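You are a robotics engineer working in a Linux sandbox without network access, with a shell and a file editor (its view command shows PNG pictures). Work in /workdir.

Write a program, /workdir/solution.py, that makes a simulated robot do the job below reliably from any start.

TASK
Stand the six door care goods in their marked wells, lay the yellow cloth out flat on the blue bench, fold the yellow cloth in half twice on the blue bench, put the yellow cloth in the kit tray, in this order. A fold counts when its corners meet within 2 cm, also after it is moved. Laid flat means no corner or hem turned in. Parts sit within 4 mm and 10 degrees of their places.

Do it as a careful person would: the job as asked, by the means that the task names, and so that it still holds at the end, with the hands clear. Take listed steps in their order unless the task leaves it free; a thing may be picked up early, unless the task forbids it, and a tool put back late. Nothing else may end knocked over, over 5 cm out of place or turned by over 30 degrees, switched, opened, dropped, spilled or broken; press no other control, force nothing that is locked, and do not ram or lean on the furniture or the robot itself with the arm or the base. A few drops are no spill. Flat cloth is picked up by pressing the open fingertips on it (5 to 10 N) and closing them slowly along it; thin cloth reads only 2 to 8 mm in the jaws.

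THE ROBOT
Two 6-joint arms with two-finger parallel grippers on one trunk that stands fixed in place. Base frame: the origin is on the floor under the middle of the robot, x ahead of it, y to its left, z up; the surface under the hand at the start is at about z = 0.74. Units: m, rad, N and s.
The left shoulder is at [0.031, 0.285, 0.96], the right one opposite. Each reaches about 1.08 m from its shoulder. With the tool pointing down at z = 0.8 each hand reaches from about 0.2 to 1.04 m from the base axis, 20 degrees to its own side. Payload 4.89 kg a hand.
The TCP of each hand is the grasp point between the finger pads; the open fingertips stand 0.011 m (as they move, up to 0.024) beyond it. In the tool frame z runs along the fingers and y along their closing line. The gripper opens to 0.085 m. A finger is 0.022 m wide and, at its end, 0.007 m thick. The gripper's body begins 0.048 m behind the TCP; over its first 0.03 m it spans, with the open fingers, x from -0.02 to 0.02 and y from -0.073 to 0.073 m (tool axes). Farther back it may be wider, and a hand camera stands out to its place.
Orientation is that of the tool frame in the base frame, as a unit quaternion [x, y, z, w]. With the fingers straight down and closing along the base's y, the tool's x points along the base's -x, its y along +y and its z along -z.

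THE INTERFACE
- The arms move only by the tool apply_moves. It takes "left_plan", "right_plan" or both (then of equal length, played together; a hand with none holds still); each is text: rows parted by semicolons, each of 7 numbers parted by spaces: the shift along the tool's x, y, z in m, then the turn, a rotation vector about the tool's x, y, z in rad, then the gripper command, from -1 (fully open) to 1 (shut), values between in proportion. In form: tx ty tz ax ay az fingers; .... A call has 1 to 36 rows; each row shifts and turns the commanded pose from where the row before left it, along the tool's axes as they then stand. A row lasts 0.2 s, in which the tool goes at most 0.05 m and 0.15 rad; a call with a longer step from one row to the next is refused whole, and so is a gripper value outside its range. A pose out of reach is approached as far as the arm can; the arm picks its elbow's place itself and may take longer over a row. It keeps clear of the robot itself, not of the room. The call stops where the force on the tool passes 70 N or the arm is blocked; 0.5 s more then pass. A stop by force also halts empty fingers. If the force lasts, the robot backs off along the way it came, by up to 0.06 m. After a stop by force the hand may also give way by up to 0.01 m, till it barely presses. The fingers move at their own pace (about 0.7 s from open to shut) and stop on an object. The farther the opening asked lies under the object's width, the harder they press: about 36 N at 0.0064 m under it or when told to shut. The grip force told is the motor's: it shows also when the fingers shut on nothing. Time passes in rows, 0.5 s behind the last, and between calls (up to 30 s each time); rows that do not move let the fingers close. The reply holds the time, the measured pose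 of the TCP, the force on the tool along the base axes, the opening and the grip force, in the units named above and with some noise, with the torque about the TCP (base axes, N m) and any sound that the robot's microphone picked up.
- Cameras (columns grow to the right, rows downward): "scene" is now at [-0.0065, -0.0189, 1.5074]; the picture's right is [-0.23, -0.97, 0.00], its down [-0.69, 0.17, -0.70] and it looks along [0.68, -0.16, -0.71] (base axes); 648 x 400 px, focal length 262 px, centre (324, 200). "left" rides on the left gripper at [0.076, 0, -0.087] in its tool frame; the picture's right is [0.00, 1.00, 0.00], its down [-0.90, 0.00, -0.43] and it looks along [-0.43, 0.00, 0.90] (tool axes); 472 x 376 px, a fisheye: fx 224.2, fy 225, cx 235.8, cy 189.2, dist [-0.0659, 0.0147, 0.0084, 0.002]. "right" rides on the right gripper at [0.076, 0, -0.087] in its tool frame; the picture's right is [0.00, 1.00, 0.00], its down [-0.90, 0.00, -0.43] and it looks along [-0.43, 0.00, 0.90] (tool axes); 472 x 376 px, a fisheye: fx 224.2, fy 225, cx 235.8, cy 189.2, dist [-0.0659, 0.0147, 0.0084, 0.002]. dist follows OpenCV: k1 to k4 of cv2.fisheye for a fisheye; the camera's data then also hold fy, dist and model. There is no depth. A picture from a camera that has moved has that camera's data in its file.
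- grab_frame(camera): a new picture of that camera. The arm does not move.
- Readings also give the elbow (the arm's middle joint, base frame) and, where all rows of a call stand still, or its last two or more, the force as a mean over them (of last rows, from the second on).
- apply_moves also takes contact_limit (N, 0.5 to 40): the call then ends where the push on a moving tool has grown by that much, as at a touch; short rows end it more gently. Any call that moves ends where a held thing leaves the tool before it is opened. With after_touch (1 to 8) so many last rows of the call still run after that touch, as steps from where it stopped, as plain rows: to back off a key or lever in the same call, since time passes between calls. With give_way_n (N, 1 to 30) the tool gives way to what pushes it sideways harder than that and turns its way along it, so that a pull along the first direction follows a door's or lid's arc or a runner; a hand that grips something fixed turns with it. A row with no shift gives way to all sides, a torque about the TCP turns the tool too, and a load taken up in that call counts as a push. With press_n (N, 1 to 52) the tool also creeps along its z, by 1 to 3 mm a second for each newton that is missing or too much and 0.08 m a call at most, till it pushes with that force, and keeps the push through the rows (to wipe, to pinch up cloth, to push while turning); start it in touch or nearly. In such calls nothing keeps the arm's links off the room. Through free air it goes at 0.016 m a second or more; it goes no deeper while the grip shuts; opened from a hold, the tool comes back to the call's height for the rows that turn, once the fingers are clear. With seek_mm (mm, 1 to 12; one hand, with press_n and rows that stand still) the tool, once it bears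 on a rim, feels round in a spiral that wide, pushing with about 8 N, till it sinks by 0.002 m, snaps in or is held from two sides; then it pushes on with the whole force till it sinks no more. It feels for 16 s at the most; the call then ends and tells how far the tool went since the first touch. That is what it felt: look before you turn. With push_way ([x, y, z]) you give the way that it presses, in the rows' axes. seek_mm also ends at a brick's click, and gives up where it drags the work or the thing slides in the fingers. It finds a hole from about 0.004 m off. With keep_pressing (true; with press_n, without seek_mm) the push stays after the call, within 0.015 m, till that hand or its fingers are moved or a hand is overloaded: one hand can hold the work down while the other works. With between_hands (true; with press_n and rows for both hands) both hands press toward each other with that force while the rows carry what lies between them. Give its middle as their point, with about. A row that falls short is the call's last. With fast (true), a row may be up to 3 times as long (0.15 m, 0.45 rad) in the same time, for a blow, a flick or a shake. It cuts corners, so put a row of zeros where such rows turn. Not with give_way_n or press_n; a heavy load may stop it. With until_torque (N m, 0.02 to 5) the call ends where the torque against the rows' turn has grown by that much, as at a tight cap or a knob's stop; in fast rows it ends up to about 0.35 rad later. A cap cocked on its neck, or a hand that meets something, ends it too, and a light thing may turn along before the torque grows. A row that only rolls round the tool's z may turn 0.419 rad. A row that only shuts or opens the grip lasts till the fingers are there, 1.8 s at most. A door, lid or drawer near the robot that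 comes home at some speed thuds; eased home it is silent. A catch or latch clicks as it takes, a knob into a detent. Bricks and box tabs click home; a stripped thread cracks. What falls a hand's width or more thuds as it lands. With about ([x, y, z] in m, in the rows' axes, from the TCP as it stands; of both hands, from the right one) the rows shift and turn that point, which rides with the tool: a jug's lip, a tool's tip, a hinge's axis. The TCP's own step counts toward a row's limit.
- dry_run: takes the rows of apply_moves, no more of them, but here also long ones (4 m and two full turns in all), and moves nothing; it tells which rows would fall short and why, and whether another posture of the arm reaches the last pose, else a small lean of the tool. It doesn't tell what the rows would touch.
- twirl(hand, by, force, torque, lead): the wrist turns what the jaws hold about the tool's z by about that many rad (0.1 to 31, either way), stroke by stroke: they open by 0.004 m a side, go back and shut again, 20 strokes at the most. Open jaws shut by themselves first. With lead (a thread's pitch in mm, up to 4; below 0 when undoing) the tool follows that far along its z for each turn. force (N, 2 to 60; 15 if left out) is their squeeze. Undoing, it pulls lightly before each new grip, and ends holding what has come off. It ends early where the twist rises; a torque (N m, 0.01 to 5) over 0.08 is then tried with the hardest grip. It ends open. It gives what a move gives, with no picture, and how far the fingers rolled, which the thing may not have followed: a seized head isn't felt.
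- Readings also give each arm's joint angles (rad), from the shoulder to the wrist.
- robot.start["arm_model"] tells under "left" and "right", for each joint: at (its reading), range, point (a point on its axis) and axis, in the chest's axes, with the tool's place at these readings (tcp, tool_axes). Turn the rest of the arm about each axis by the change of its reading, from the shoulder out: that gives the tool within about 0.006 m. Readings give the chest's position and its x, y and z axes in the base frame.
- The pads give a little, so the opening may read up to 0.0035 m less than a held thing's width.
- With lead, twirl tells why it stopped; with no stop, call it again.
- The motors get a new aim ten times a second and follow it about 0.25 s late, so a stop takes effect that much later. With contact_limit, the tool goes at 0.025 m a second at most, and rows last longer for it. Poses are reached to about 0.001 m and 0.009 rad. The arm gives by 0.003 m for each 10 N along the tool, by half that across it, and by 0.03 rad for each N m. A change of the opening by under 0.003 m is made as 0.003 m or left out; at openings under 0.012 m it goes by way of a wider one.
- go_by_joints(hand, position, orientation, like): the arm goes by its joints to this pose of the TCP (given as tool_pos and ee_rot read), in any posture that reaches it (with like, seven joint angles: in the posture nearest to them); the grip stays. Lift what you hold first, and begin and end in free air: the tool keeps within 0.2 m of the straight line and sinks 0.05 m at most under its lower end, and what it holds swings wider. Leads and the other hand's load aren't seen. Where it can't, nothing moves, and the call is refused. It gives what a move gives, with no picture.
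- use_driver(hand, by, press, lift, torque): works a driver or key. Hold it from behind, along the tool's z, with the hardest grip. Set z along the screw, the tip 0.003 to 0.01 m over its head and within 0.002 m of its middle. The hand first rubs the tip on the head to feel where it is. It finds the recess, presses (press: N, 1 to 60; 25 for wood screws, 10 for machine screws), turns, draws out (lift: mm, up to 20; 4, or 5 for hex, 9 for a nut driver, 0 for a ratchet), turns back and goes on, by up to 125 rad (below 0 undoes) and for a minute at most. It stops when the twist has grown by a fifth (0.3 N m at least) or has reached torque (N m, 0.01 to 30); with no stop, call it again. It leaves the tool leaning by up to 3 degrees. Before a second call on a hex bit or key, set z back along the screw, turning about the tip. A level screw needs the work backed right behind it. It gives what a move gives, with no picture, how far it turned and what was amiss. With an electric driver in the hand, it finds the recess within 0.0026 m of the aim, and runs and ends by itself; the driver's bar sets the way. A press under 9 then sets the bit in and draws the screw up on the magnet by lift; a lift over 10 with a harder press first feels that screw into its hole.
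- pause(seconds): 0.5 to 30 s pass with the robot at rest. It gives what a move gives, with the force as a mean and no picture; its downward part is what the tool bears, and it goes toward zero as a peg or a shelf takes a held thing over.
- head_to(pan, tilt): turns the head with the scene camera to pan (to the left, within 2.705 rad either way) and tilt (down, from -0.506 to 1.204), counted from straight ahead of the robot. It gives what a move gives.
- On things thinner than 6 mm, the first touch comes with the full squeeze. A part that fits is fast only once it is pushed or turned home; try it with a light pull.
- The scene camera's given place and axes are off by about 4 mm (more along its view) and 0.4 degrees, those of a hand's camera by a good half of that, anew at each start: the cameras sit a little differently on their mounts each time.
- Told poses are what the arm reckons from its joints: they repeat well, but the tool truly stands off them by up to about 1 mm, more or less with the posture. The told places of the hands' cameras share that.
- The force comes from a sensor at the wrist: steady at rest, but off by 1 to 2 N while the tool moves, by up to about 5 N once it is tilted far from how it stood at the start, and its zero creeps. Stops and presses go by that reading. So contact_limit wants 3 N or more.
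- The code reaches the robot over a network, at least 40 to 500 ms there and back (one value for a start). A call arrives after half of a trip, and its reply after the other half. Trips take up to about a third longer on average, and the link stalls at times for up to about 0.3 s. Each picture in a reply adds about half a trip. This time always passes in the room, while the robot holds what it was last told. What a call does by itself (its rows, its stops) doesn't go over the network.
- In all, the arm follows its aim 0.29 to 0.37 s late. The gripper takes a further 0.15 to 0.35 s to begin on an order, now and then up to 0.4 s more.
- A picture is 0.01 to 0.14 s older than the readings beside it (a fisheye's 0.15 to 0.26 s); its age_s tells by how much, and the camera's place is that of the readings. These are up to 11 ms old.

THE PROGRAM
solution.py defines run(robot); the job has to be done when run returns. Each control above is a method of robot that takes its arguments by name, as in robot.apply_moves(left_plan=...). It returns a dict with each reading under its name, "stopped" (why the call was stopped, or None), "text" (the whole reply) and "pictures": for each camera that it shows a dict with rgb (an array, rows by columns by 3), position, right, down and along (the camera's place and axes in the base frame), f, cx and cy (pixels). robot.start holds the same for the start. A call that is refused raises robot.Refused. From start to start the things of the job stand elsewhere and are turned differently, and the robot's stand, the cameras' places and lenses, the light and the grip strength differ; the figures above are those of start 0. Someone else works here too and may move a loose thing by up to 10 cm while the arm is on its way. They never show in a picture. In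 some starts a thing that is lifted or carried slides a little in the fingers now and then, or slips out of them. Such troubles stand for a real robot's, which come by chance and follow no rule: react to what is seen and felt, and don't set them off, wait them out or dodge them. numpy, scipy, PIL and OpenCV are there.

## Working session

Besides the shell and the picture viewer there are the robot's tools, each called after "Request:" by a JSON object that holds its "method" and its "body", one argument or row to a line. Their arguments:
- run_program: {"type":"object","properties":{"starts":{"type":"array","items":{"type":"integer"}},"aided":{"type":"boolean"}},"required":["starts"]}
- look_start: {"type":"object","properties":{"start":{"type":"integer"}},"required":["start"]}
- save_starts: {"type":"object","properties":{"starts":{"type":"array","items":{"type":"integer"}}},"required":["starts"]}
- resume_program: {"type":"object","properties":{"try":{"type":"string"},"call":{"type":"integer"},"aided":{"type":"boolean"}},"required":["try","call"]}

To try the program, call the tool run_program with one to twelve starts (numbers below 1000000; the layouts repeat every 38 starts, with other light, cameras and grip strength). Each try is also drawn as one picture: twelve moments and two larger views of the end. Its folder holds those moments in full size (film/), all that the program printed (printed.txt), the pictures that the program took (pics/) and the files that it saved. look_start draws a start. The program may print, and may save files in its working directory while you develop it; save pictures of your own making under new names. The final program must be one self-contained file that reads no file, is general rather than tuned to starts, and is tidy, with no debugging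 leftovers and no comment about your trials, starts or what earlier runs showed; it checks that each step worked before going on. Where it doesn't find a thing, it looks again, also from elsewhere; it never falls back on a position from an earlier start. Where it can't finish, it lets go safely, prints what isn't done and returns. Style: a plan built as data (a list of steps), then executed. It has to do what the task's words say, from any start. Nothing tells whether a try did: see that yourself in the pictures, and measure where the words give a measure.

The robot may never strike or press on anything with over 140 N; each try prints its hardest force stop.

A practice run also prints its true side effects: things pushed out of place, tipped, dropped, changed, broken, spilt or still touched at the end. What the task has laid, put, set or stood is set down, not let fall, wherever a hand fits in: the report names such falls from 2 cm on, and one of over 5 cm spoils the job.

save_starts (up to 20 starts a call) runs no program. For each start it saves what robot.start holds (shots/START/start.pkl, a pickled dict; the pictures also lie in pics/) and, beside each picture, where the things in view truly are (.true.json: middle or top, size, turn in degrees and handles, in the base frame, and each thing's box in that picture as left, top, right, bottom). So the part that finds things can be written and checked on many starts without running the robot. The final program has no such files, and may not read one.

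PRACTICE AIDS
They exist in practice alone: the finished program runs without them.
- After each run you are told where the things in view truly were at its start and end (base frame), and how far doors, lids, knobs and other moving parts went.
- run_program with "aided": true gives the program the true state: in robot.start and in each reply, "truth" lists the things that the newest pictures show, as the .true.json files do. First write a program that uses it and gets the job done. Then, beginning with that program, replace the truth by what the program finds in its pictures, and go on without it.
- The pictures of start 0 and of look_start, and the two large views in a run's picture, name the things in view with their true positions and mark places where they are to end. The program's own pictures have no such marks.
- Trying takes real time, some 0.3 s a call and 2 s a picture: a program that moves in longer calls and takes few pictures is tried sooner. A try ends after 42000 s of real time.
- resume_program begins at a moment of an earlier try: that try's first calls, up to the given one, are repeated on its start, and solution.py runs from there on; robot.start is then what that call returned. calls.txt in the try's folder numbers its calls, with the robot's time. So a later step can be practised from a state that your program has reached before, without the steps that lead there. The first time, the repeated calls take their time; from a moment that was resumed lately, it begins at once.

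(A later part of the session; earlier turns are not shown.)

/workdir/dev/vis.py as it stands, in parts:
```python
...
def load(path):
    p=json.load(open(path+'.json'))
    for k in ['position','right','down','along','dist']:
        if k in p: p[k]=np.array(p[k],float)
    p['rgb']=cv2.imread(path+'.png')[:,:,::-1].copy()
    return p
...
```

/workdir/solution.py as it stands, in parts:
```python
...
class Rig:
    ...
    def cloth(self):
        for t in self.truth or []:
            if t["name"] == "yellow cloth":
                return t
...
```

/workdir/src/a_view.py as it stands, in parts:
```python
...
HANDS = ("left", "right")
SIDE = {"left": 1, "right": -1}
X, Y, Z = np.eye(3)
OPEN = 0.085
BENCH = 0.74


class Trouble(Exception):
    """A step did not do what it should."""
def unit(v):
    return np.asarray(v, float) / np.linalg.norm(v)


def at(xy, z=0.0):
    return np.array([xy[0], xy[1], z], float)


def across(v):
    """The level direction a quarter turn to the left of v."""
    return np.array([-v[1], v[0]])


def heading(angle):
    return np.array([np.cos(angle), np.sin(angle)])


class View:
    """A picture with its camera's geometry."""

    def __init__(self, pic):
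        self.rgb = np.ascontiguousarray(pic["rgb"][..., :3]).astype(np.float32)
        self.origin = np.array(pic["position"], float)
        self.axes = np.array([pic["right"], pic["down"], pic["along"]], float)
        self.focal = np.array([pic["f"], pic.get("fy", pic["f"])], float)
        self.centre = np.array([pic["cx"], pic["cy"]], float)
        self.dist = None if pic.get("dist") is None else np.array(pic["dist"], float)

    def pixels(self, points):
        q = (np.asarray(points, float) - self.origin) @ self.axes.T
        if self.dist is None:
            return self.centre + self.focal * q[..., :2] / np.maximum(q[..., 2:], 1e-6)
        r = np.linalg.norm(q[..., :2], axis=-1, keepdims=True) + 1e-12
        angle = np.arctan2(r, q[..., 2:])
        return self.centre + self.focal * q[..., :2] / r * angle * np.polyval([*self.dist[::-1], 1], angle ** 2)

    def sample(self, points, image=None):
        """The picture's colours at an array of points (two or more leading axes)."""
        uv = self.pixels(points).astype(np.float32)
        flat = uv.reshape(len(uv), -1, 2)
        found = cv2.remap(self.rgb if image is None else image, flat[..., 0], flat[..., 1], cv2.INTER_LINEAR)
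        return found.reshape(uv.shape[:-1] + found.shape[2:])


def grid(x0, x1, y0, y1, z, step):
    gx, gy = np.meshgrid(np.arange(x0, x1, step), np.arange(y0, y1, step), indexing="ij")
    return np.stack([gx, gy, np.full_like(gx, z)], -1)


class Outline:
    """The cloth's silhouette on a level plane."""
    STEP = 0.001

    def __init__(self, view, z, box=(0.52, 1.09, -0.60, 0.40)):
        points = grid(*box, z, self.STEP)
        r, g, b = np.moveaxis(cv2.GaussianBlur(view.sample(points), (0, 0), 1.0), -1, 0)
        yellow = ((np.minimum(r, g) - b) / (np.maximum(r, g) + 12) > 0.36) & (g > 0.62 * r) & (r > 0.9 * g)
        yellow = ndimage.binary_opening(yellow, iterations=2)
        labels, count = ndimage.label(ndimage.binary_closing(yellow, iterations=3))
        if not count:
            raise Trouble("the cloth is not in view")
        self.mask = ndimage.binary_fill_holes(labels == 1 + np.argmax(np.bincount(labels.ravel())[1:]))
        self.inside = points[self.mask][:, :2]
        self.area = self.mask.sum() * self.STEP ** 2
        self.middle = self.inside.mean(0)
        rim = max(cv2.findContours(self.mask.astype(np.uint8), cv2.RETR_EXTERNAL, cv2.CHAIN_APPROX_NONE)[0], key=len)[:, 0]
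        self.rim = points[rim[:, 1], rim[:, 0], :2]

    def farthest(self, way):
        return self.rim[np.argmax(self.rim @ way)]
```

```bash
cd /workdir; python3 - <<'EOF'
s=open('src/a_view.py').read()
a=s.index('class Outline:')
s=s[:a]
s=s.replace('''np.array(pic["dist"], float)

''','''np.array(pic["dist"], float)
        bench = self.sample(grid(0.62, 1.06, -0.62, 0.46, BENCH, 0.005)).reshape(-1, 3)
        bench = bench[(bench[:, 2] > 1.08 * bench[:, 0]) & (bench[:, 2] > 60)]
        if len(bench) > 50:
            self.rgb *= np.float32(BENCH_COLOUR / np.median(bench, 0))

''',1).replace('BENCH = 0.74\n','BENCH = 0.74\nBENCH_COLOUR = np.array([115.0, 135.0, 170.0])\n')
s=s.replace('''"""A picture with its camera's geometry."""''','''"""A picture with its camera's geometry, its colours balanced on the blue bench."""''')
open('src/a_view.py','w').write(s.rstrip()+'\n')
EOF
cat > src/b_rig.py <<'EOF'


def upright(yaw=0.0):
    """Fingers straight down; at yaw 0 they close along y and the camera is on the robot's side."""
    return Rot.from_euler("z", yaw).as_matrix() @ np.diag([-1.0, 1.0, -1.0])


def tip_reach(gap):
    """How far the fingertips stand beyond the TCP at this opening."""
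    return 0.011 + 0.013 * (1 - (gap / OPEN) ** 2.2)


def spare_reach(hand, p, R):
    """How much farther the arm could stretch in this pose."""
    wrist = np.asarray(p, float) - 0.242 * R[:, 2] - [0.06, 0.42 * SIDE[hand], 0.96]
    pan = np.arctan2(wrist[1], wrist[0]) + SIDE[hand] * np.arcsin(min(1.0, 0.134 / np.hypot(*wrist[:2])))
    normal = at(across(heading(pan)))
    wrist = wrist - 0.1 * unit(np.cross(R[:, 2], normal))
    return 0.8165 - np.linalg.norm(wrist - normal * (wrist @ normal))


class Rig:
    """Moves the hands through poses given in the base frame."""

    def __init__(self, robot):
        self.robot = robot
        self.now = robot.start
        self.aim = {h: self.pose(h) for h in HANDS}
        self.gap = {h: OPEN for h in HANDS}

    def pose(self, hand):
        return np.array(self.now[hand + "_tool_pos"], float), Rot.from_quat(self.now[hand + "_ee_rot"]).as_matrix()

    def width(self, hand):
        return self.now[hand + "_grip_width"]

    def look(self, camera):
        return View(self.robot.grab_frame(camera=camera)["pictures"][camera])

    def move(self, ways, speed=0.22, rows=1, **options):
        """ways: for each hand its stations (position, orientation, opening); None keeps a value."""
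        last = {h: (*self.aim[h], self.gap[h]) for h in ways}
        tracks = {h: [] for h in ways}
        for leg in zip(*ways.values()):
            goals = {h: [old if new is None else new for old, new in zip(last[h], (*station, None, None, None))]
                     for h, station in zip(ways, leg)}
            turns = {h: Rot.from_matrix(last[h][1].T @ goals[h][1]).as_rotvec() for h in ways}
            count = int(np.ceil(max([rows] + [np.linalg.norm(turns[h]) / 0.14 for h in ways]
                                    + [np.linalg.norm(goals[h][0] - last[h][0]) / (0.2 * speed) for h in ways]) - 1e-6))
            for h in ways:
                (p0, R0, g0), (p1, R1, g1) = last[h], goals[h]
                tracks[h] += [(p0 + (p1 - p0) * s, R0 @ Rot.from_rotvec(turns[h] * s).as_matrix(), g0 + (g1 - g0) * s)
                              for s in np.arange(1, count + 1) / count]
                last[h] = (np.array(p1, float), R1, g1)
        total = len(next(iter(tracks.values())))
        for first in range(0, total, 36):
            if not self.play({h: track[first:first + 36] for h, track in tracks.items()}, options):
                return False
        return True

    def play(self, tracks, options):
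        """Runs one call. False where it ended at a touch that was asked for; any other stop is trouble."""
        plans = {}
        for h, track in tracks.items():
            (p0, R0), rows = self.aim[h], []
            for p, R, gap in track:
                row = [*(R0.T @ (p - p0)), *Rot.from_matrix(R0.T @ R).as_rotvec(), np.clip(1 - 2 * gap / OPEN, -1, 1)]
                rows.append(" ".join(f"{v:.6f}" for v in row))
                p0, R0 = p, R
            plans[h + "_plan"] = ";".join(rows)
        try:
            self.now = self.robot.apply_moves(**plans, **options)
        except self.robot.Refused as refusal:
            raise Trouble(f"a move was refused: {refusal}")
        stopped, off = self.now["stopped"], 0.0
        for h, track in tracks.items():
            (p, R, self.gap[h]), (p_now, R_now) = track[-1], self.pose(h)
            miss = np.linalg.norm(p_now - p)
            drifted = miss > 0.004 or Rot.from_matrix(R_now @ R.T).magnitude() > 0.02
            self.aim[h] = (p_now, R_now) if stopped or drifted or "press_n" in options else (p, R)
            off = max(off, miss)
        if stopped and "contact_limit" in options:
            return False
        if stopped or (off > 0.015 and "press_n" not in options):
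            raise Trouble(stopped or "a hand fell short of its aim")
        return True

    def hold_still(self, hands, rows, gap=None, **options):
        self.move({h: [(None, None, gap)] for h in hands}, rows=rows, **options)

    def set_gap(self, hands, gap):
        self.move({h: [(None, None, gap), ()] for h in hands})
EOF
cat > src/d_cloth.py <<'EOF'


CLOTH_SIDE = 0.292
LANE = -0.09
FRONT = 0.60


class Outline:
    """The cloth's silhouette on a level plane."""
    STEP = 0.001

    def __init__(self, view, z):
        points = grid(0.50, 1.09, -0.66, 0.40, z, self.STEP)
        r, g, b = np.moveaxis(cv2.GaussianBlur(view.sample(points), (0, 0), 1.0), -1, 0)
        yellow = (np.minimum(r, g) - b) / (np.maximum(r, g) + 12)
        core = ndimage.binary_opening((yellow > 0.29) & (g > 0.66 * r), iterations=2)
        labels, count = ndimage.label(ndimage.binary_closing(core, iterations=4))
        if not count:
            raise Trouble("the cloth is not in view")
        core = labels == 1 + np.argmax(np.bincount(labels.ravel())[1:])
        mask = ndimage.binary_fill_holes(ndimage.binary_dilation(core, iterations=8, mask=yellow > 0.10))
        self.inside = points[mask][:, :2]
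        self.area = len(self.inside) * self.STEP ** 2
        self.middle = self.inside.mean(0)
        rim = max(cv2.findContours(mask.astype(np.uint8), cv2.RETR_EXTERNAL, cv2.CHAIN_APPROX_NONE)[0], key=len)[:, 0]
        self.rim = points[rim[:, 1], rim[:, 0], :2]
        self.fit_sides()

    def fit_sides(self):
        """Corners run near left, far left, far right, near right; side k goes from corner k to the next."""
        box = cv2.boxPoints(cv2.minAreaRect(np.float32(self.rim)))
        ahead = max((unit(box[k] - box[k - 1]) for k in range(4)), key=lambda v: v[0])
        ways = [sx * ahead + sy * across(ahead) for sx, sy in ((-1, 1), (1, 1), (1, -1), (-1, -1))]
        self.tips = np.array([self.rim[np.argmax(self.rim @ way)] for way in ways])
        lines, self.waves = [], []
        for k in range(4):
            a, b = self.tips[k], self.tips[(k + 1) % 4]
            along = (self.rim - a) @ (b - a) / max((b - a) @ (b - a), 1e-9)
            out = across(unit(b - a + 1e-9))
            edge = self.rim[(abs(along - 0.5) < 0.42) & ((self.rim - self.middle) @ out > 0)]
            edge = edge if len(edge) > 5 else np.array([a, b])
            line = cv2.fitLine(np.float32(edge * 1000), cv2.DIST_HUBER, 2, 0.01, 0.01).ravel()
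            normal = across(line[:2])
            lines.append((normal, normal @ line[2:] / 1000))
            self.waves.append(np.abs(edge @ normal - lines[-1][1]).max())
        self.corners = np.array([np.linalg.lstsq([lines[k - 1][0], lines[k][0]], [lines[k - 1][1], lines[k][1]], rcond=None)[0]
                                 for k in range(4)])
        self.lengths = np.linalg.norm(np.roll(self.corners, -1, 0) - self.corners, axis=1)
        self.blunt = np.array([np.linalg.norm(self.inside - c, axis=1).min() for c in self.corners])

    def near_lobes(self):
        """The two tips of a heap's end that faces the robot, the left one first."""
        end = self.inside[self.inside[:, 0] < self.inside[:, 0].min() + 0.06].mean(0)
        way = unit(end - self.middle - 0.01 * X[:2])
        rim = self.rim[self.rim @ way > (self.rim @ way).max() - 0.05]
        return [rim[np.argmax(rim @ (way - s * across(way)))] for s in (1, -1)], way


class Pair:
    """Both hands on the cloth, the fingers closing across the line between them.

    bearing: direction from the right hand to the left. splay: how far each wrist leans away from the other.
    lean: how far the fingers point ahead (to the right of the bearing).
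    """

    def __init__(self, rig, left, right, splay=(0.0, 0.0)):
        self.rig = rig
        span = np.asarray(left) - right
        self.state = dict(xy=(np.asarray(left) + right) / 2, height=0.13, half=np.linalg.norm(span) / 2,
                          bearing=np.arctan2(span[1], span[0]) % (2 * np.pi), lean=0.0, splay=splay, gap=0.0)

    def pose(self, hand, xy, height, half, bearing, lean, splay, gap):
        out = SIDE[hand] * at(heading(bearing))
        R = np.column_stack([out, np.cross(out, Z), -Z])
        tilt = Rot.from_rotvec(-lean * at(heading(bearing))) * Rot.from_rotvec(np.cross(Z, out) * splay[hand == "right"])
        R = tilt.as_matrix() @ R
        return at(xy, BENCH + height) + half * out - R[:, 2] * tip_reach(gap), R, gap

    def go(self, *stations, **options):
        ways = {h: [] for h in HANDS}
        for station in stations:
            self.state.update(station)
            for h in HANDS:
                ways[h].append(self.pose(h, **self.state))
        return self.rig.move(ways, **options)

    def measure_span(self, slack):
        left, right = (p + R[:, 2] * tip_reach(0) for p, R in (self.rig.pose(h) for h in HANDS))
        self.state["half"] = (left - right)[:2] @ heading(self.state["bearing"]) / 2 - slack

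    def check_grip(self):
        if min(self.rig.width(h) for h in HANDS) < 0.0011:
            raise Trouble("a hand has no cloth")

    def pinch(self, gap, clear=0.006):
        """Presses the open fingertips on the cloth and closes them slowly."""
        self.go(dict(gap=gap), dict(height=0.05), dict(height=clear + 0.011 * max(self.state["splay"])))
        self.rig.hold_still(HANDS, 4, press_n=7)
        self.rig.hold_still(HANDS, 4, gap=0.0, press_n=7)
        self.state["gap"] = 0.0
        self.check_grip()
        self.measure_span(0.001)

    def stretch(self):
        self.go(dict(half=CLOTH_SIDE / 2 + 0.04), contact_limit=3)
        self.measure_span(0.003)
        self.check_grip()

    def smooth_out(self, way):
        """Opens the pressed fingers so that the outer ones draw the pleats flat toward `way`."""
        self.rig.hold_still(HANDS, 3, press_n=5)
        gaps = np.linspace(0.012, 0.054, 4)
        self.rig.move({h: [(self.rig.aim[h][0] + at(way * 0.55 * g, tip_reach(g) - tip_reach(0)), None, g) for g in gaps]
                       for h in HANDS}, rows=3, press_n=5)
        self.rig.move({h: [(self.rig.aim[h][0] + 0.07 * Z,)] for h in HANDS})

    def let_go(self, gap=0.016):
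        self.rig.set_gap(HANDS, gap)
        self.rig.move({h: [(self.rig.aim[h][0] - 0.05 * self.rig.aim[h][1][:, 2],)] for h in HANDS}, speed=0.12)
        self.state["gap"] = gap
        self.go(dict(xy=self.state["xy"] - 0.04 * X[:2], height=0.10, half=max(self.state["half"], 0.08)),
                dict(height=0.16, half=0.14, lean=0.0, splay=(0, 0)))


def survey(rig, z=BENCH + 0.001, xy=(0.76, LANE), height=0.27):
    rig.move({"left": [(np.array([0.62, 0.16, 0.96]), upright(-np.pi / 2), 0.05)],
              "right": [(at(np.array(xy) + [0, 0.05], BENCH + height), upright(np.pi / 2), OPEN)]})
    return Outline(rig.look("right"), z)


SQUARE = dict(bearing=np.pi / 2)


def lay_toward_robot(pair, end):
    pair.go(dict(xy=(0.96, LANE), height=0.32, lean=0.7, splay=(0, 0)), dict(xy=(0.93, LANE), height=0.26, lean=0.55),
            dict(xy=(0.85, LANE), height=0.14, lean=0.25), dict(xy=(0.76, LANE), height=0.04, lean=0.0),
            dict(xy=(end + 0.02, LANE), height=0.012), dict(xy=(end, LANE), height=0.005), speed=0.2)


def lay_away_from_robot(pair, end):
    pair.go(dict(xy=(0.57, LANE), height=0.28), dict(xy=(0.59, LANE), height=0.19), dict(xy=(0.70, LANE), height=0.07),
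            dict(xy=(end - 0.03, LANE), height=0.02), dict(xy=(end, LANE), height=0.005), speed=0.2)


def open_heap(rig, cloth, inset=0.018):
    tips, way = cloth.near_lobes()
    spots = [tip - inset * unit(way - 0.5 * s * across(way)) for tip, s in zip(tips, (1, -1))]
    pair = Pair(rig, *spots, splay=(0.35, 0.35))
    pair.go(dict(half=0.11, gap=0.045))
    pair.state["half"] = np.linalg.norm(spots[0] - spots[1]) / 2
    pair.pinch(0.045)
    pair.go(dict(height=0.08), dict(SQUARE, xy=(0.80, LANE), height=0.32, lean=0.4))
    pair.stretch()
    lay_toward_robot(pair, 0.63)
    pair.let_go(0.03)


def relay(rig, cloth, far):
    left, right = cloth.corners[[1, 2] if far else [0, 3]]
    line = unit(left - right)
    inward = across(line) * (1 if far else -1)
    pair = Pair(rig, left + 0.035 * inward - 0.02 * line, right + 0.035 * inward + 0.02 * line)
    pair.pinch(0.045)
    pair.go(dict(height=0.08), dict(SQUARE, xy=(0.70 if far else 0.78, LANE), height=0.29))
    pair.stretch()
    if far:
        lay_away_from_robot(pair, 0.845)
    else:
        lay_toward_robot(pair, 0.67)
    pair.smooth_out(X[:2] * (1 if far else -1))


def land_fold(pair, end, height, lean):
    pair.go(dict(xy=(end + 0.21, LANE), height=0.14, lean=0.3), dict(xy=(end + 0.145, LANE), height=0.10, lean=0.5),
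            dict(xy=(end + 0.065, LANE), height=0.045, lean=0.75), dict(xy=(end + 0.02, LANE), height=height + 0.006, lean=lean),
            dict(xy=(end, LANE), height=height), speed=0.13)
    pair.check_grip()


def first_fold(rig, cloth, gap=0.05):
    left, right = cloth.corners[:2].mean(0), cloth.corners[2:].mean(0)
    line = unit(left - right)
    pair = Pair(rig, left - 0.02 * line, right + 0.02 * line)
    pair.pinch(gap)
    pair.go(dict(height=0.06), dict(SQUARE, height=0.155), speed=0.15)
    land_fold(pair, FRONT + 0.035, 0.014, 0.9)
    pair.let_go()


def second_fold(rig, cloth, gap=0.05):
    near, far = cloth.corners[[0, 3]].mean(0), cloth.corners[1:3].mean(0)
    line = unit(near - far)
    pair = Pair(rig, near - 0.02 * line, far + 0.02 * line, splay=(0.22, 0.18))
    half = pair.state["half"]
    pair.go(dict(half=0.12, height=0.17, bearing=0.75 * np.pi, gap=gap), dict(bearing=np.arctan2(line[1], line[0]) % (2 * np.pi)))
    pair.state.update(half=half, height=0.1)
    pair.pinch(gap)
    pair.go(dict(height=0.06), dict(height=0.16), speed=0.15)
    pair.go(*[dict(bearing=b) for b in np.linspace(pair.state["bearing"], np.pi / 2, 7)[1:]])
    land_fold(pair, FRONT - 0.002, 0.008, 1.1)
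    held = dict(pair.state)
    pair.let_go(0.035)
    return pair, held


def stow(rig, pair, held, bay):
    back = np.array(held["xy"]) - 0.05 * X[:2]
    pair.go(dict(held, xy=back, height=0.12, half=0.12, gap=0.045, lean=0.5), dict(half=held["half"], lean=held["lean"], height=0.035))
    pair.go(dict(xy=held["xy"], height=held["height"]), speed=0.08)
    rig.hold_still(HANDS, 3, gap=0.0)
    pair.state["gap"] = 0.0
    pair.check_grip()
    pair.go(dict(xy=(0.62, LANE), height=0.08, lean=0.8), dict(xy=(0.70, LANE), height=0.19, lean=0.6, splay=(0.38, 0.02)), speed=0.15)
    x, y = bay
    pair.go(dict(xy=(x + 0.02, y), height=0.19), dict(xy=(x + 0.08, y), height=0.17), speed=0.15)
    pair.go(dict(xy=(x + 0.08, y), height=0.14), dict(xy=(x + 0.04, y), height=0.10), dict(xy=(x - 0.02, y), height=0.045),
            dict(xy=(x - 0.05, y), height=0.02), speed=0.13)
    pair.check_grip()
    rig.set_gap(HANDS, 0.02)
    rig.move({h: [(rig.aim[h][0] - 0.07 * rig.aim[h][1][:, 2],)] for h in HANDS}, speed=0.12)
    pair.state["gap"] = 0.02
    pair.go(dict(xy=(0.66, -0.2), height=0.18, half=0.12, lean=0.3, splay=(0.1, 0)))
EOF
cat > dev/debug.py <<'EOF'


# ---- debugging layer ----
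import pickle, time, traceback
LOG = open("log.txt", "w", buffering=1)
def print(*a):
    LOG.write(" ".join(str(x) for x in a) + "\n")
np.set_printoptions(precision=4, suppress=True, linewidth=200)
TAG = ["look"]; COUNT = [0]; TRUTH = [None]
_play = Rig.play
def play(self, tracks, options):
    t = time.time()
    try:
        return _play(self, tracks, options)
    finally:
        extra = {k: v for k, v in self.now.items() if ("reach" in k or k == "stopped" or "sound" in k or "heard" in k) and v}
        print(f"  t={self.now['t']:.1f}", *[f"{h[0]} {self.pose(h)[0]} e{np.linalg.norm(self.pose(h)[0] - tracks[h][-1][0]) * 1000:.1f} w={self.width(h):.4f} g={self.now[h + '_grasp_force']} F={self.now[h + '_force']}" for h in tracks], options or "", str(extra)[:260] if extra else "", f"({time.time() - t:.0f}s)")
Rig.play = play
_look = Rig.look
class Tap:
    def __init__(self, robot): self.robot = robot
    def __getattr__(self, k): return getattr(self.robot, k)
    def grab_frame(self, camera):
        r = self.robot.grab_frame(camera=camera)
        TRUTH[0] = r.get("truth"); COUNT[0] += 1
        pickle.dump(dict(r["pictures"][camera], truth=TRUTH[0], now={k: v for k, v in RIG[0].now.items() if k not in ("pictures", "arm_model")}), open(f"d{COUNT[0]:03d}_{TAG[0]}_{camera}.pkl", "wb"))
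        for c in TRUTH[0] or []:
            if c["name"] == "yellow cloth" and not TAG[0].startswith("g"):
                print("CLOTH", TAG[0], c["own_corners"], c["top_z"], c["lies_open"])
        return r
RIG = [None]
_init = Rig.__init__
def init(self, robot):
    RIG[0] = self
    _init(self, Tap(robot))
    for h in HANDS:
        w = self.now[h + "_grip_width"]
        self.gap[h] = OPEN if w > 0.08 else 0.0 if w < 0.01 else w
Rig.__init__ = init
def tag(t):
    TAG[0] = t
    print("==", t)
def slide(rig, y0, y1):
    R = upright(np.pi / 2)
    rig.move({"right": [(np.array([0.6635, y0, 0.87]), R, 0.03), (np.array([0.6635, y0, 0.777]),)]})
    rig.set_gap(["right"], 0.0)
    rig.move({"right": [(np.array([0.6635, y1, 0.777]),)]}, speed=0.06)
    rig.set_gap(["right"], 0.03)
    rig.move({"right": [(np.array([0.6635, y1, 0.87]),)]})
EOF
cat > dev/exp10.py <<'EOF'
def show(c):
    print("OUTLINE area", round(c.area / CLOTH_SIDE ** 2, 3), "len", c.lengths, "blunt", c.blunt, "waves", np.array(c.waves), "corners", c.corners.tolist() and np.round(c.corners, 3).tolist())
    return c
def attempt(rig, name, step, z=BENCH + 0.001):
    for n in range(3):
        tag(name)
        c = show(survey(rig, z))
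        try:
            return step(c)
        except Trouble as e:
            print("TROUBLE", name, e)
            if max(rig.pose(h)[0][2] for h in HANDS) > 0.80:
                raise
            rig.set_gap(HANDS, 0.04)
            rig.move({h: [(rig.aim[h][0] + 0.1 * Z,), (rig.aim[h][0] + [0, 0.05 * SIDE[h], 0.15],)] for h in HANDS})
    raise Trouble("gave up")
def run(robot):
    rig = Rig(robot)
    key = round(robot.start["left_tool_pos"][0] * 1e4)
    k = KEYS.index(key) if key in KEYS else 0
    inset = [0.015, 0.028][k % 2]; gap = [0.045, 0.055][k // 2 % 2]
    print("VARIANT", k, inset, gap)
    robot.head_to(pan=-0.1, tilt=0.65)
    try:
        slide(rig, -0.33, -0.43)
        attempt(rig, "heap", lambda c: open_heap(rig, c, inset), 0.75)
        attempt(rig, "one", lambda c: relay(rig, c, True))
        tag("two"); c = show(survey(rig))
        if c.area < 0.93 * CLOTH_SIDE ** 2 or c.blunt.max() > 0.015:
            attempt(rig, "twob", lambda c: relay(rig, c, False))
        attempt(rig, "flat", lambda c: first_fold(rig, c, gap))
        pair, held = attempt(rig, "fold1", lambda c: second_fold(rig, c, gap), 0.746)
        tag("fold2"); show(survey(rig, 0.75, (0.68, LANE), 0.2))
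        slide(rig, -0.427, -0.327)
        stow(rig, pair, held, (0.762, -0.33))
        tag("end"); show(survey(rig, 0.756, (0.76, -0.33), 0.2))
    except Trouble as e:
        print("FAILED", e); rig.look("scene")
    except Exception:
        print(traceback.format_exc())
EOF
python3 - <<'EOF'
import pickle
S=[2,4,5,8,10,12,13,21,27,31,34,36]
print([round(pickle.load(open(f'/workdir/shots/{s}/start.pkl','rb'))['left_tool_pos'][0]*1e4) for s in S])
open('/workdir/dev/keys.py','w').write("KEYS = "+str([round(pickle.load(open(f'/workdir/shots/{s}/start.pkl','rb'))['left_tool_pos'][0]*1e4) for s in S])+"\n")
EOF
cat > dev/fake.py <<'EOF'
"""Kinematic stand-in: checks rows, reach and code paths."""
import sys,pickle,numpy as np,glob,os
from scipy.spatial.transform import Rotation as Rot
os.makedirs('/tmp/fk',exist_ok=True); os.chdir('/tmp/fk')
ns={}; exec(open('/workdir/solution.py').read(),ns)
class Robot:
    class Refused(Exception): pass
    def __init__(s,pics):
        s.start=pickle.load(open('/workdir/shots/5/start.pkl','rb')); s.now={k:v for k,v in s.start.items() if k!='pictures'}; s.pics=pics
    def head_to(s,**k): return s.now
    def grab_frame(s,camera):
        p=pickle.load(open(s.pics[ns['TAG'][0]],'rb')); return dict(pictures={camera:p},truth=p['truth'])
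    def apply_moves(s,**k):
        s.now=dict(s.now,stopped=None)
        for h in ('left','right'):
            if h+'_plan' not in k: continue
            p=np.array(s.now[h+'_tool_pos']); R=Rot.from_quat(s.now[h+'_ee_rot']); rows=k[h+'_plan'].split(';'); worst=1
            assert len(rows)<=36
            for i,r in enumerate(rows):
                r=np.array(r.split(),float); assert np.linalg.norm(r[:3])<=0.05 and np.linalg.norm(r[3:6])<=0.15
                if 'contact_limit' in k and abs(p[1]+0.09)>0.125: s.now['stopped']='touch'; break
                p=p+R.apply(r[:3]); R=R*Rot.from_rotvec(r[3:6]); m=ns['spare_reach'](h,p,R.as_matrix())
                if m<0.01: print('REACH',ns['TAG'][0],h,p.round(3),round(m,3))
            s.now[h+'_tool_pos']=p; s.now[h+'_ee_rot']=R.as_quat(); s.now[h+'_grip_width']=max(0.002,(1-r[6])/2*0.085)
        s.now['t']+=0.2*len(rows)+0.7
        return s.now
g=lambda p:glob.glob('/workdir/runs/'+p)[0]
ns['run'](Robot(dict(heap=g('006_start5/d*heap*'),one=g('006_start5/d*one*'),two=g('006_start5/d*two*'),twob=g('006_start5/d*two*'),flat=g('008_start5/d*laid*'),fold1=g('007_start5/d*folded*'),fold2=g('009_start5/d*fold2*'),end=g('009_start5/d*fold2*'))))
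EOF
cat src/a_view.py src/b_rig.py src/d_cloth.py dev/debug.py dev/keys.py dev/exp10.py > solution.py; python3 dev/fake.py; grep -v "^  t=" /tmp/fk/log.txt; tail -3 /tmp/fk/log.txt | head -1
```

```text
[5749, 6443, 5633, 6815, 6334, 6080, 5541, 5363, 6477, 6975, 5617, 5280]
VARIANT 2 0.015 0.055
== heap
CLOTH heap [[0.697, -0.037, 0.741], [0.706, -0.121, 0.749], [0.876, -0.061, 0.741], [0.825, 0.031, 0.741]] 0.793 0.3
OUTLINE area 0.291 len [0.0704 0.2431 0.3542 0.1477] blunt [0.011  0.0002 0.1206 0.0387] waves [0.0339 0.0748 0.0384 0.0345] corners [[0.7829999923706055, -0.01600000075995922], [0.8489999771118164, 0.008999999612569809], [1.0230000019073486, -0.16099999845027924], [0.671999990940094, -0.11400000005960464]]
== one
CLOTH one [[0.601, 0.018, 0.741], [0.604, -0.192, 0.75], [0.849, -0.256, 0.741], [0.851, 0.038, 0.741]] 0.77 0.86
OUTLINE area 0.878 len [0.2757 0.3083 0.2767 0.2429] blunt [0.0124 0.0086 0.0142 0.0055] waves [0.0024 0.0035 0.0114 0.0022] corners [[0.5820000171661377, 0.032999999821186066], [0.8569999933242798, 0.04100000113248825], [0.8539999723434448, -0.2669999897480011], [0.5830000042915344, -0.20999999344348907]]
== two
CLOTH two [[0.874, 0.055, 0.753], [0.883, -0.221, 0.741], [0.611, -0.238, 0.755], [0.611, 0.052, 0.754]] 0.755 0.96
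OUTLINE area 0.984 len [0.2903 0.2883 0.2848 0.298 ] blunt [0.0181 0.006  0.0099 0.0048] waves [0.0016 0.0034 0.0013 0.0102] corners [[0.5899999737739563, 0.05999999865889549], [0.8809999823570251, 0.06300000101327896], [0.8899999856948853, -0.22499999403953552], [0.6050000190734863, -0.23800000548362732]]
== twob
CLOTH twob [[0.874, 0.055, 0.753], [0.883, -0.221, 0.741], [0.611, -0.238, 0.755], [0.611, 0.052, 0.754]] 0.755 0.96
OUTLINE area 0.984 len [0.2903 0.2883 0.2848 0.298 ] blunt [0.0181 0.006  0.0099 0.0048] waves [0.0016 0.0034 0.0013 0.0102] corners [[0.5899999737739563, 0.05999999865889549], [0.8809999823570251, 0.06300000101327896], [0.8899999856948853, -0.22499999403953552], [0.6050000190734863, -0.23800000548362732]]
== flat
CLOTH flat [[0.872, 0.059, 0.751], [0.883, -0.229, 0.741], [0.604, -0.239, 0.75], [0.614, 0.053, 0.755]] 0.755 0.95
OUTLINE area 0.983 len [0.278  0.2911 0.2907 0.2975] blunt [0.0096 0.004  0.0098 0.0025] waves [0.0036 0.0022 0.002  0.004 ] corners [[0.6029999852180481, 0.05700000002980232], [0.8809999823570251, 0.06199999898672104], [0.8930000066757202, -0.2290000021457672], [0.6029999852180481, -0.23999999463558197]]
== fold1
CLOTH fold1 [[0.746, 0.053, 0.753], [0.751, -0.218, 0.741], [0.707, -0.241, 0.741], [0.722, 0.049, 0.741]] 0.763 0.5
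OUTLINE area 0.49 len [0.1423 0.2902 0.1476 0.2972] blunt [0.0051 0.0031 0.0226 0.0135] waves [0.0011 0.0026 0.0165 0.0072] corners [[0.6060000061988831, 0.05900000035762787], [0.7480000257492065, 0.0560000017285347], [0.7609999775886536, -0.23399999737739563], [0.6140000224113464, -0.23800000548362732]]
== fold2
CLOTH fold2 [[0.622, -0.162, 0.741], [0.618, -0.156, 0.755], [0.623, -0.161, 0.749], [0.632, -0.128, 0.74]] 0.769 0.26
OUTLINE area 0.253 len [0.1425 0.1483 0.1479 0.1513] blunt [0.0129 0.0058 0.0121 0.0064] waves [0.0113 0.0058 0.006  0.0009] corners [[0.6320000290870667, -0.00800000037997961], [0.7720000147819519, -0.029999999329447746], [0.7599999904632568, -0.17800000309944153], [0.6140000224113464, -0.15800000727176666]]
== end
CLOTH end [[0.622, -0.162, 0.741], [0.618, -0.156, 0.755], [0.623, -0.161, 0.749], [0.632, -0.128, 0.74]] 0.769 0.26
OUTLINE area 0.242 len [0.1385 0.1449 0.1444 0.1479] blunt [0.0129 0.0054 0.0121 0.0059] waves [0.0115 0.0054 0.0055 0.0009] corners [[0.6330000162124634, -0.008999999612569809], [0.7689999938011169, -0.03200000151991844], [0.7580000162124634, -0.17599999904632568], [0.6150000095367432, -0.15600000321865082]]
  t=146.9 l [0.62 0.16 0.96] e0.0 w=0.0500 g=0.1 F=[0.0, 0.0, 0.0] r [ 0.76 -0.28  0.94] e0.0 w=0.0850 g=0.2 F=[0.0, 0.0, 0.0]   (0s)
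```

```bash
cd /workdir; sed -i 's/0.01, 0.01).ravel()/0.01, 0.01).ravel().astype(float)/; s/np.array(xy) + \[0, 0.05\]/np.array(xy) + [0, 0.02]/' src/d_cloth.py
cat src/a_view.py src/b_rig.py src/d_cloth.py dev/debug.py dev/keys.py dev/exp10.py > solution.py; python3 dev/fake.py; grep -c . /tmp/fk/log.txt
```

```text
98
```

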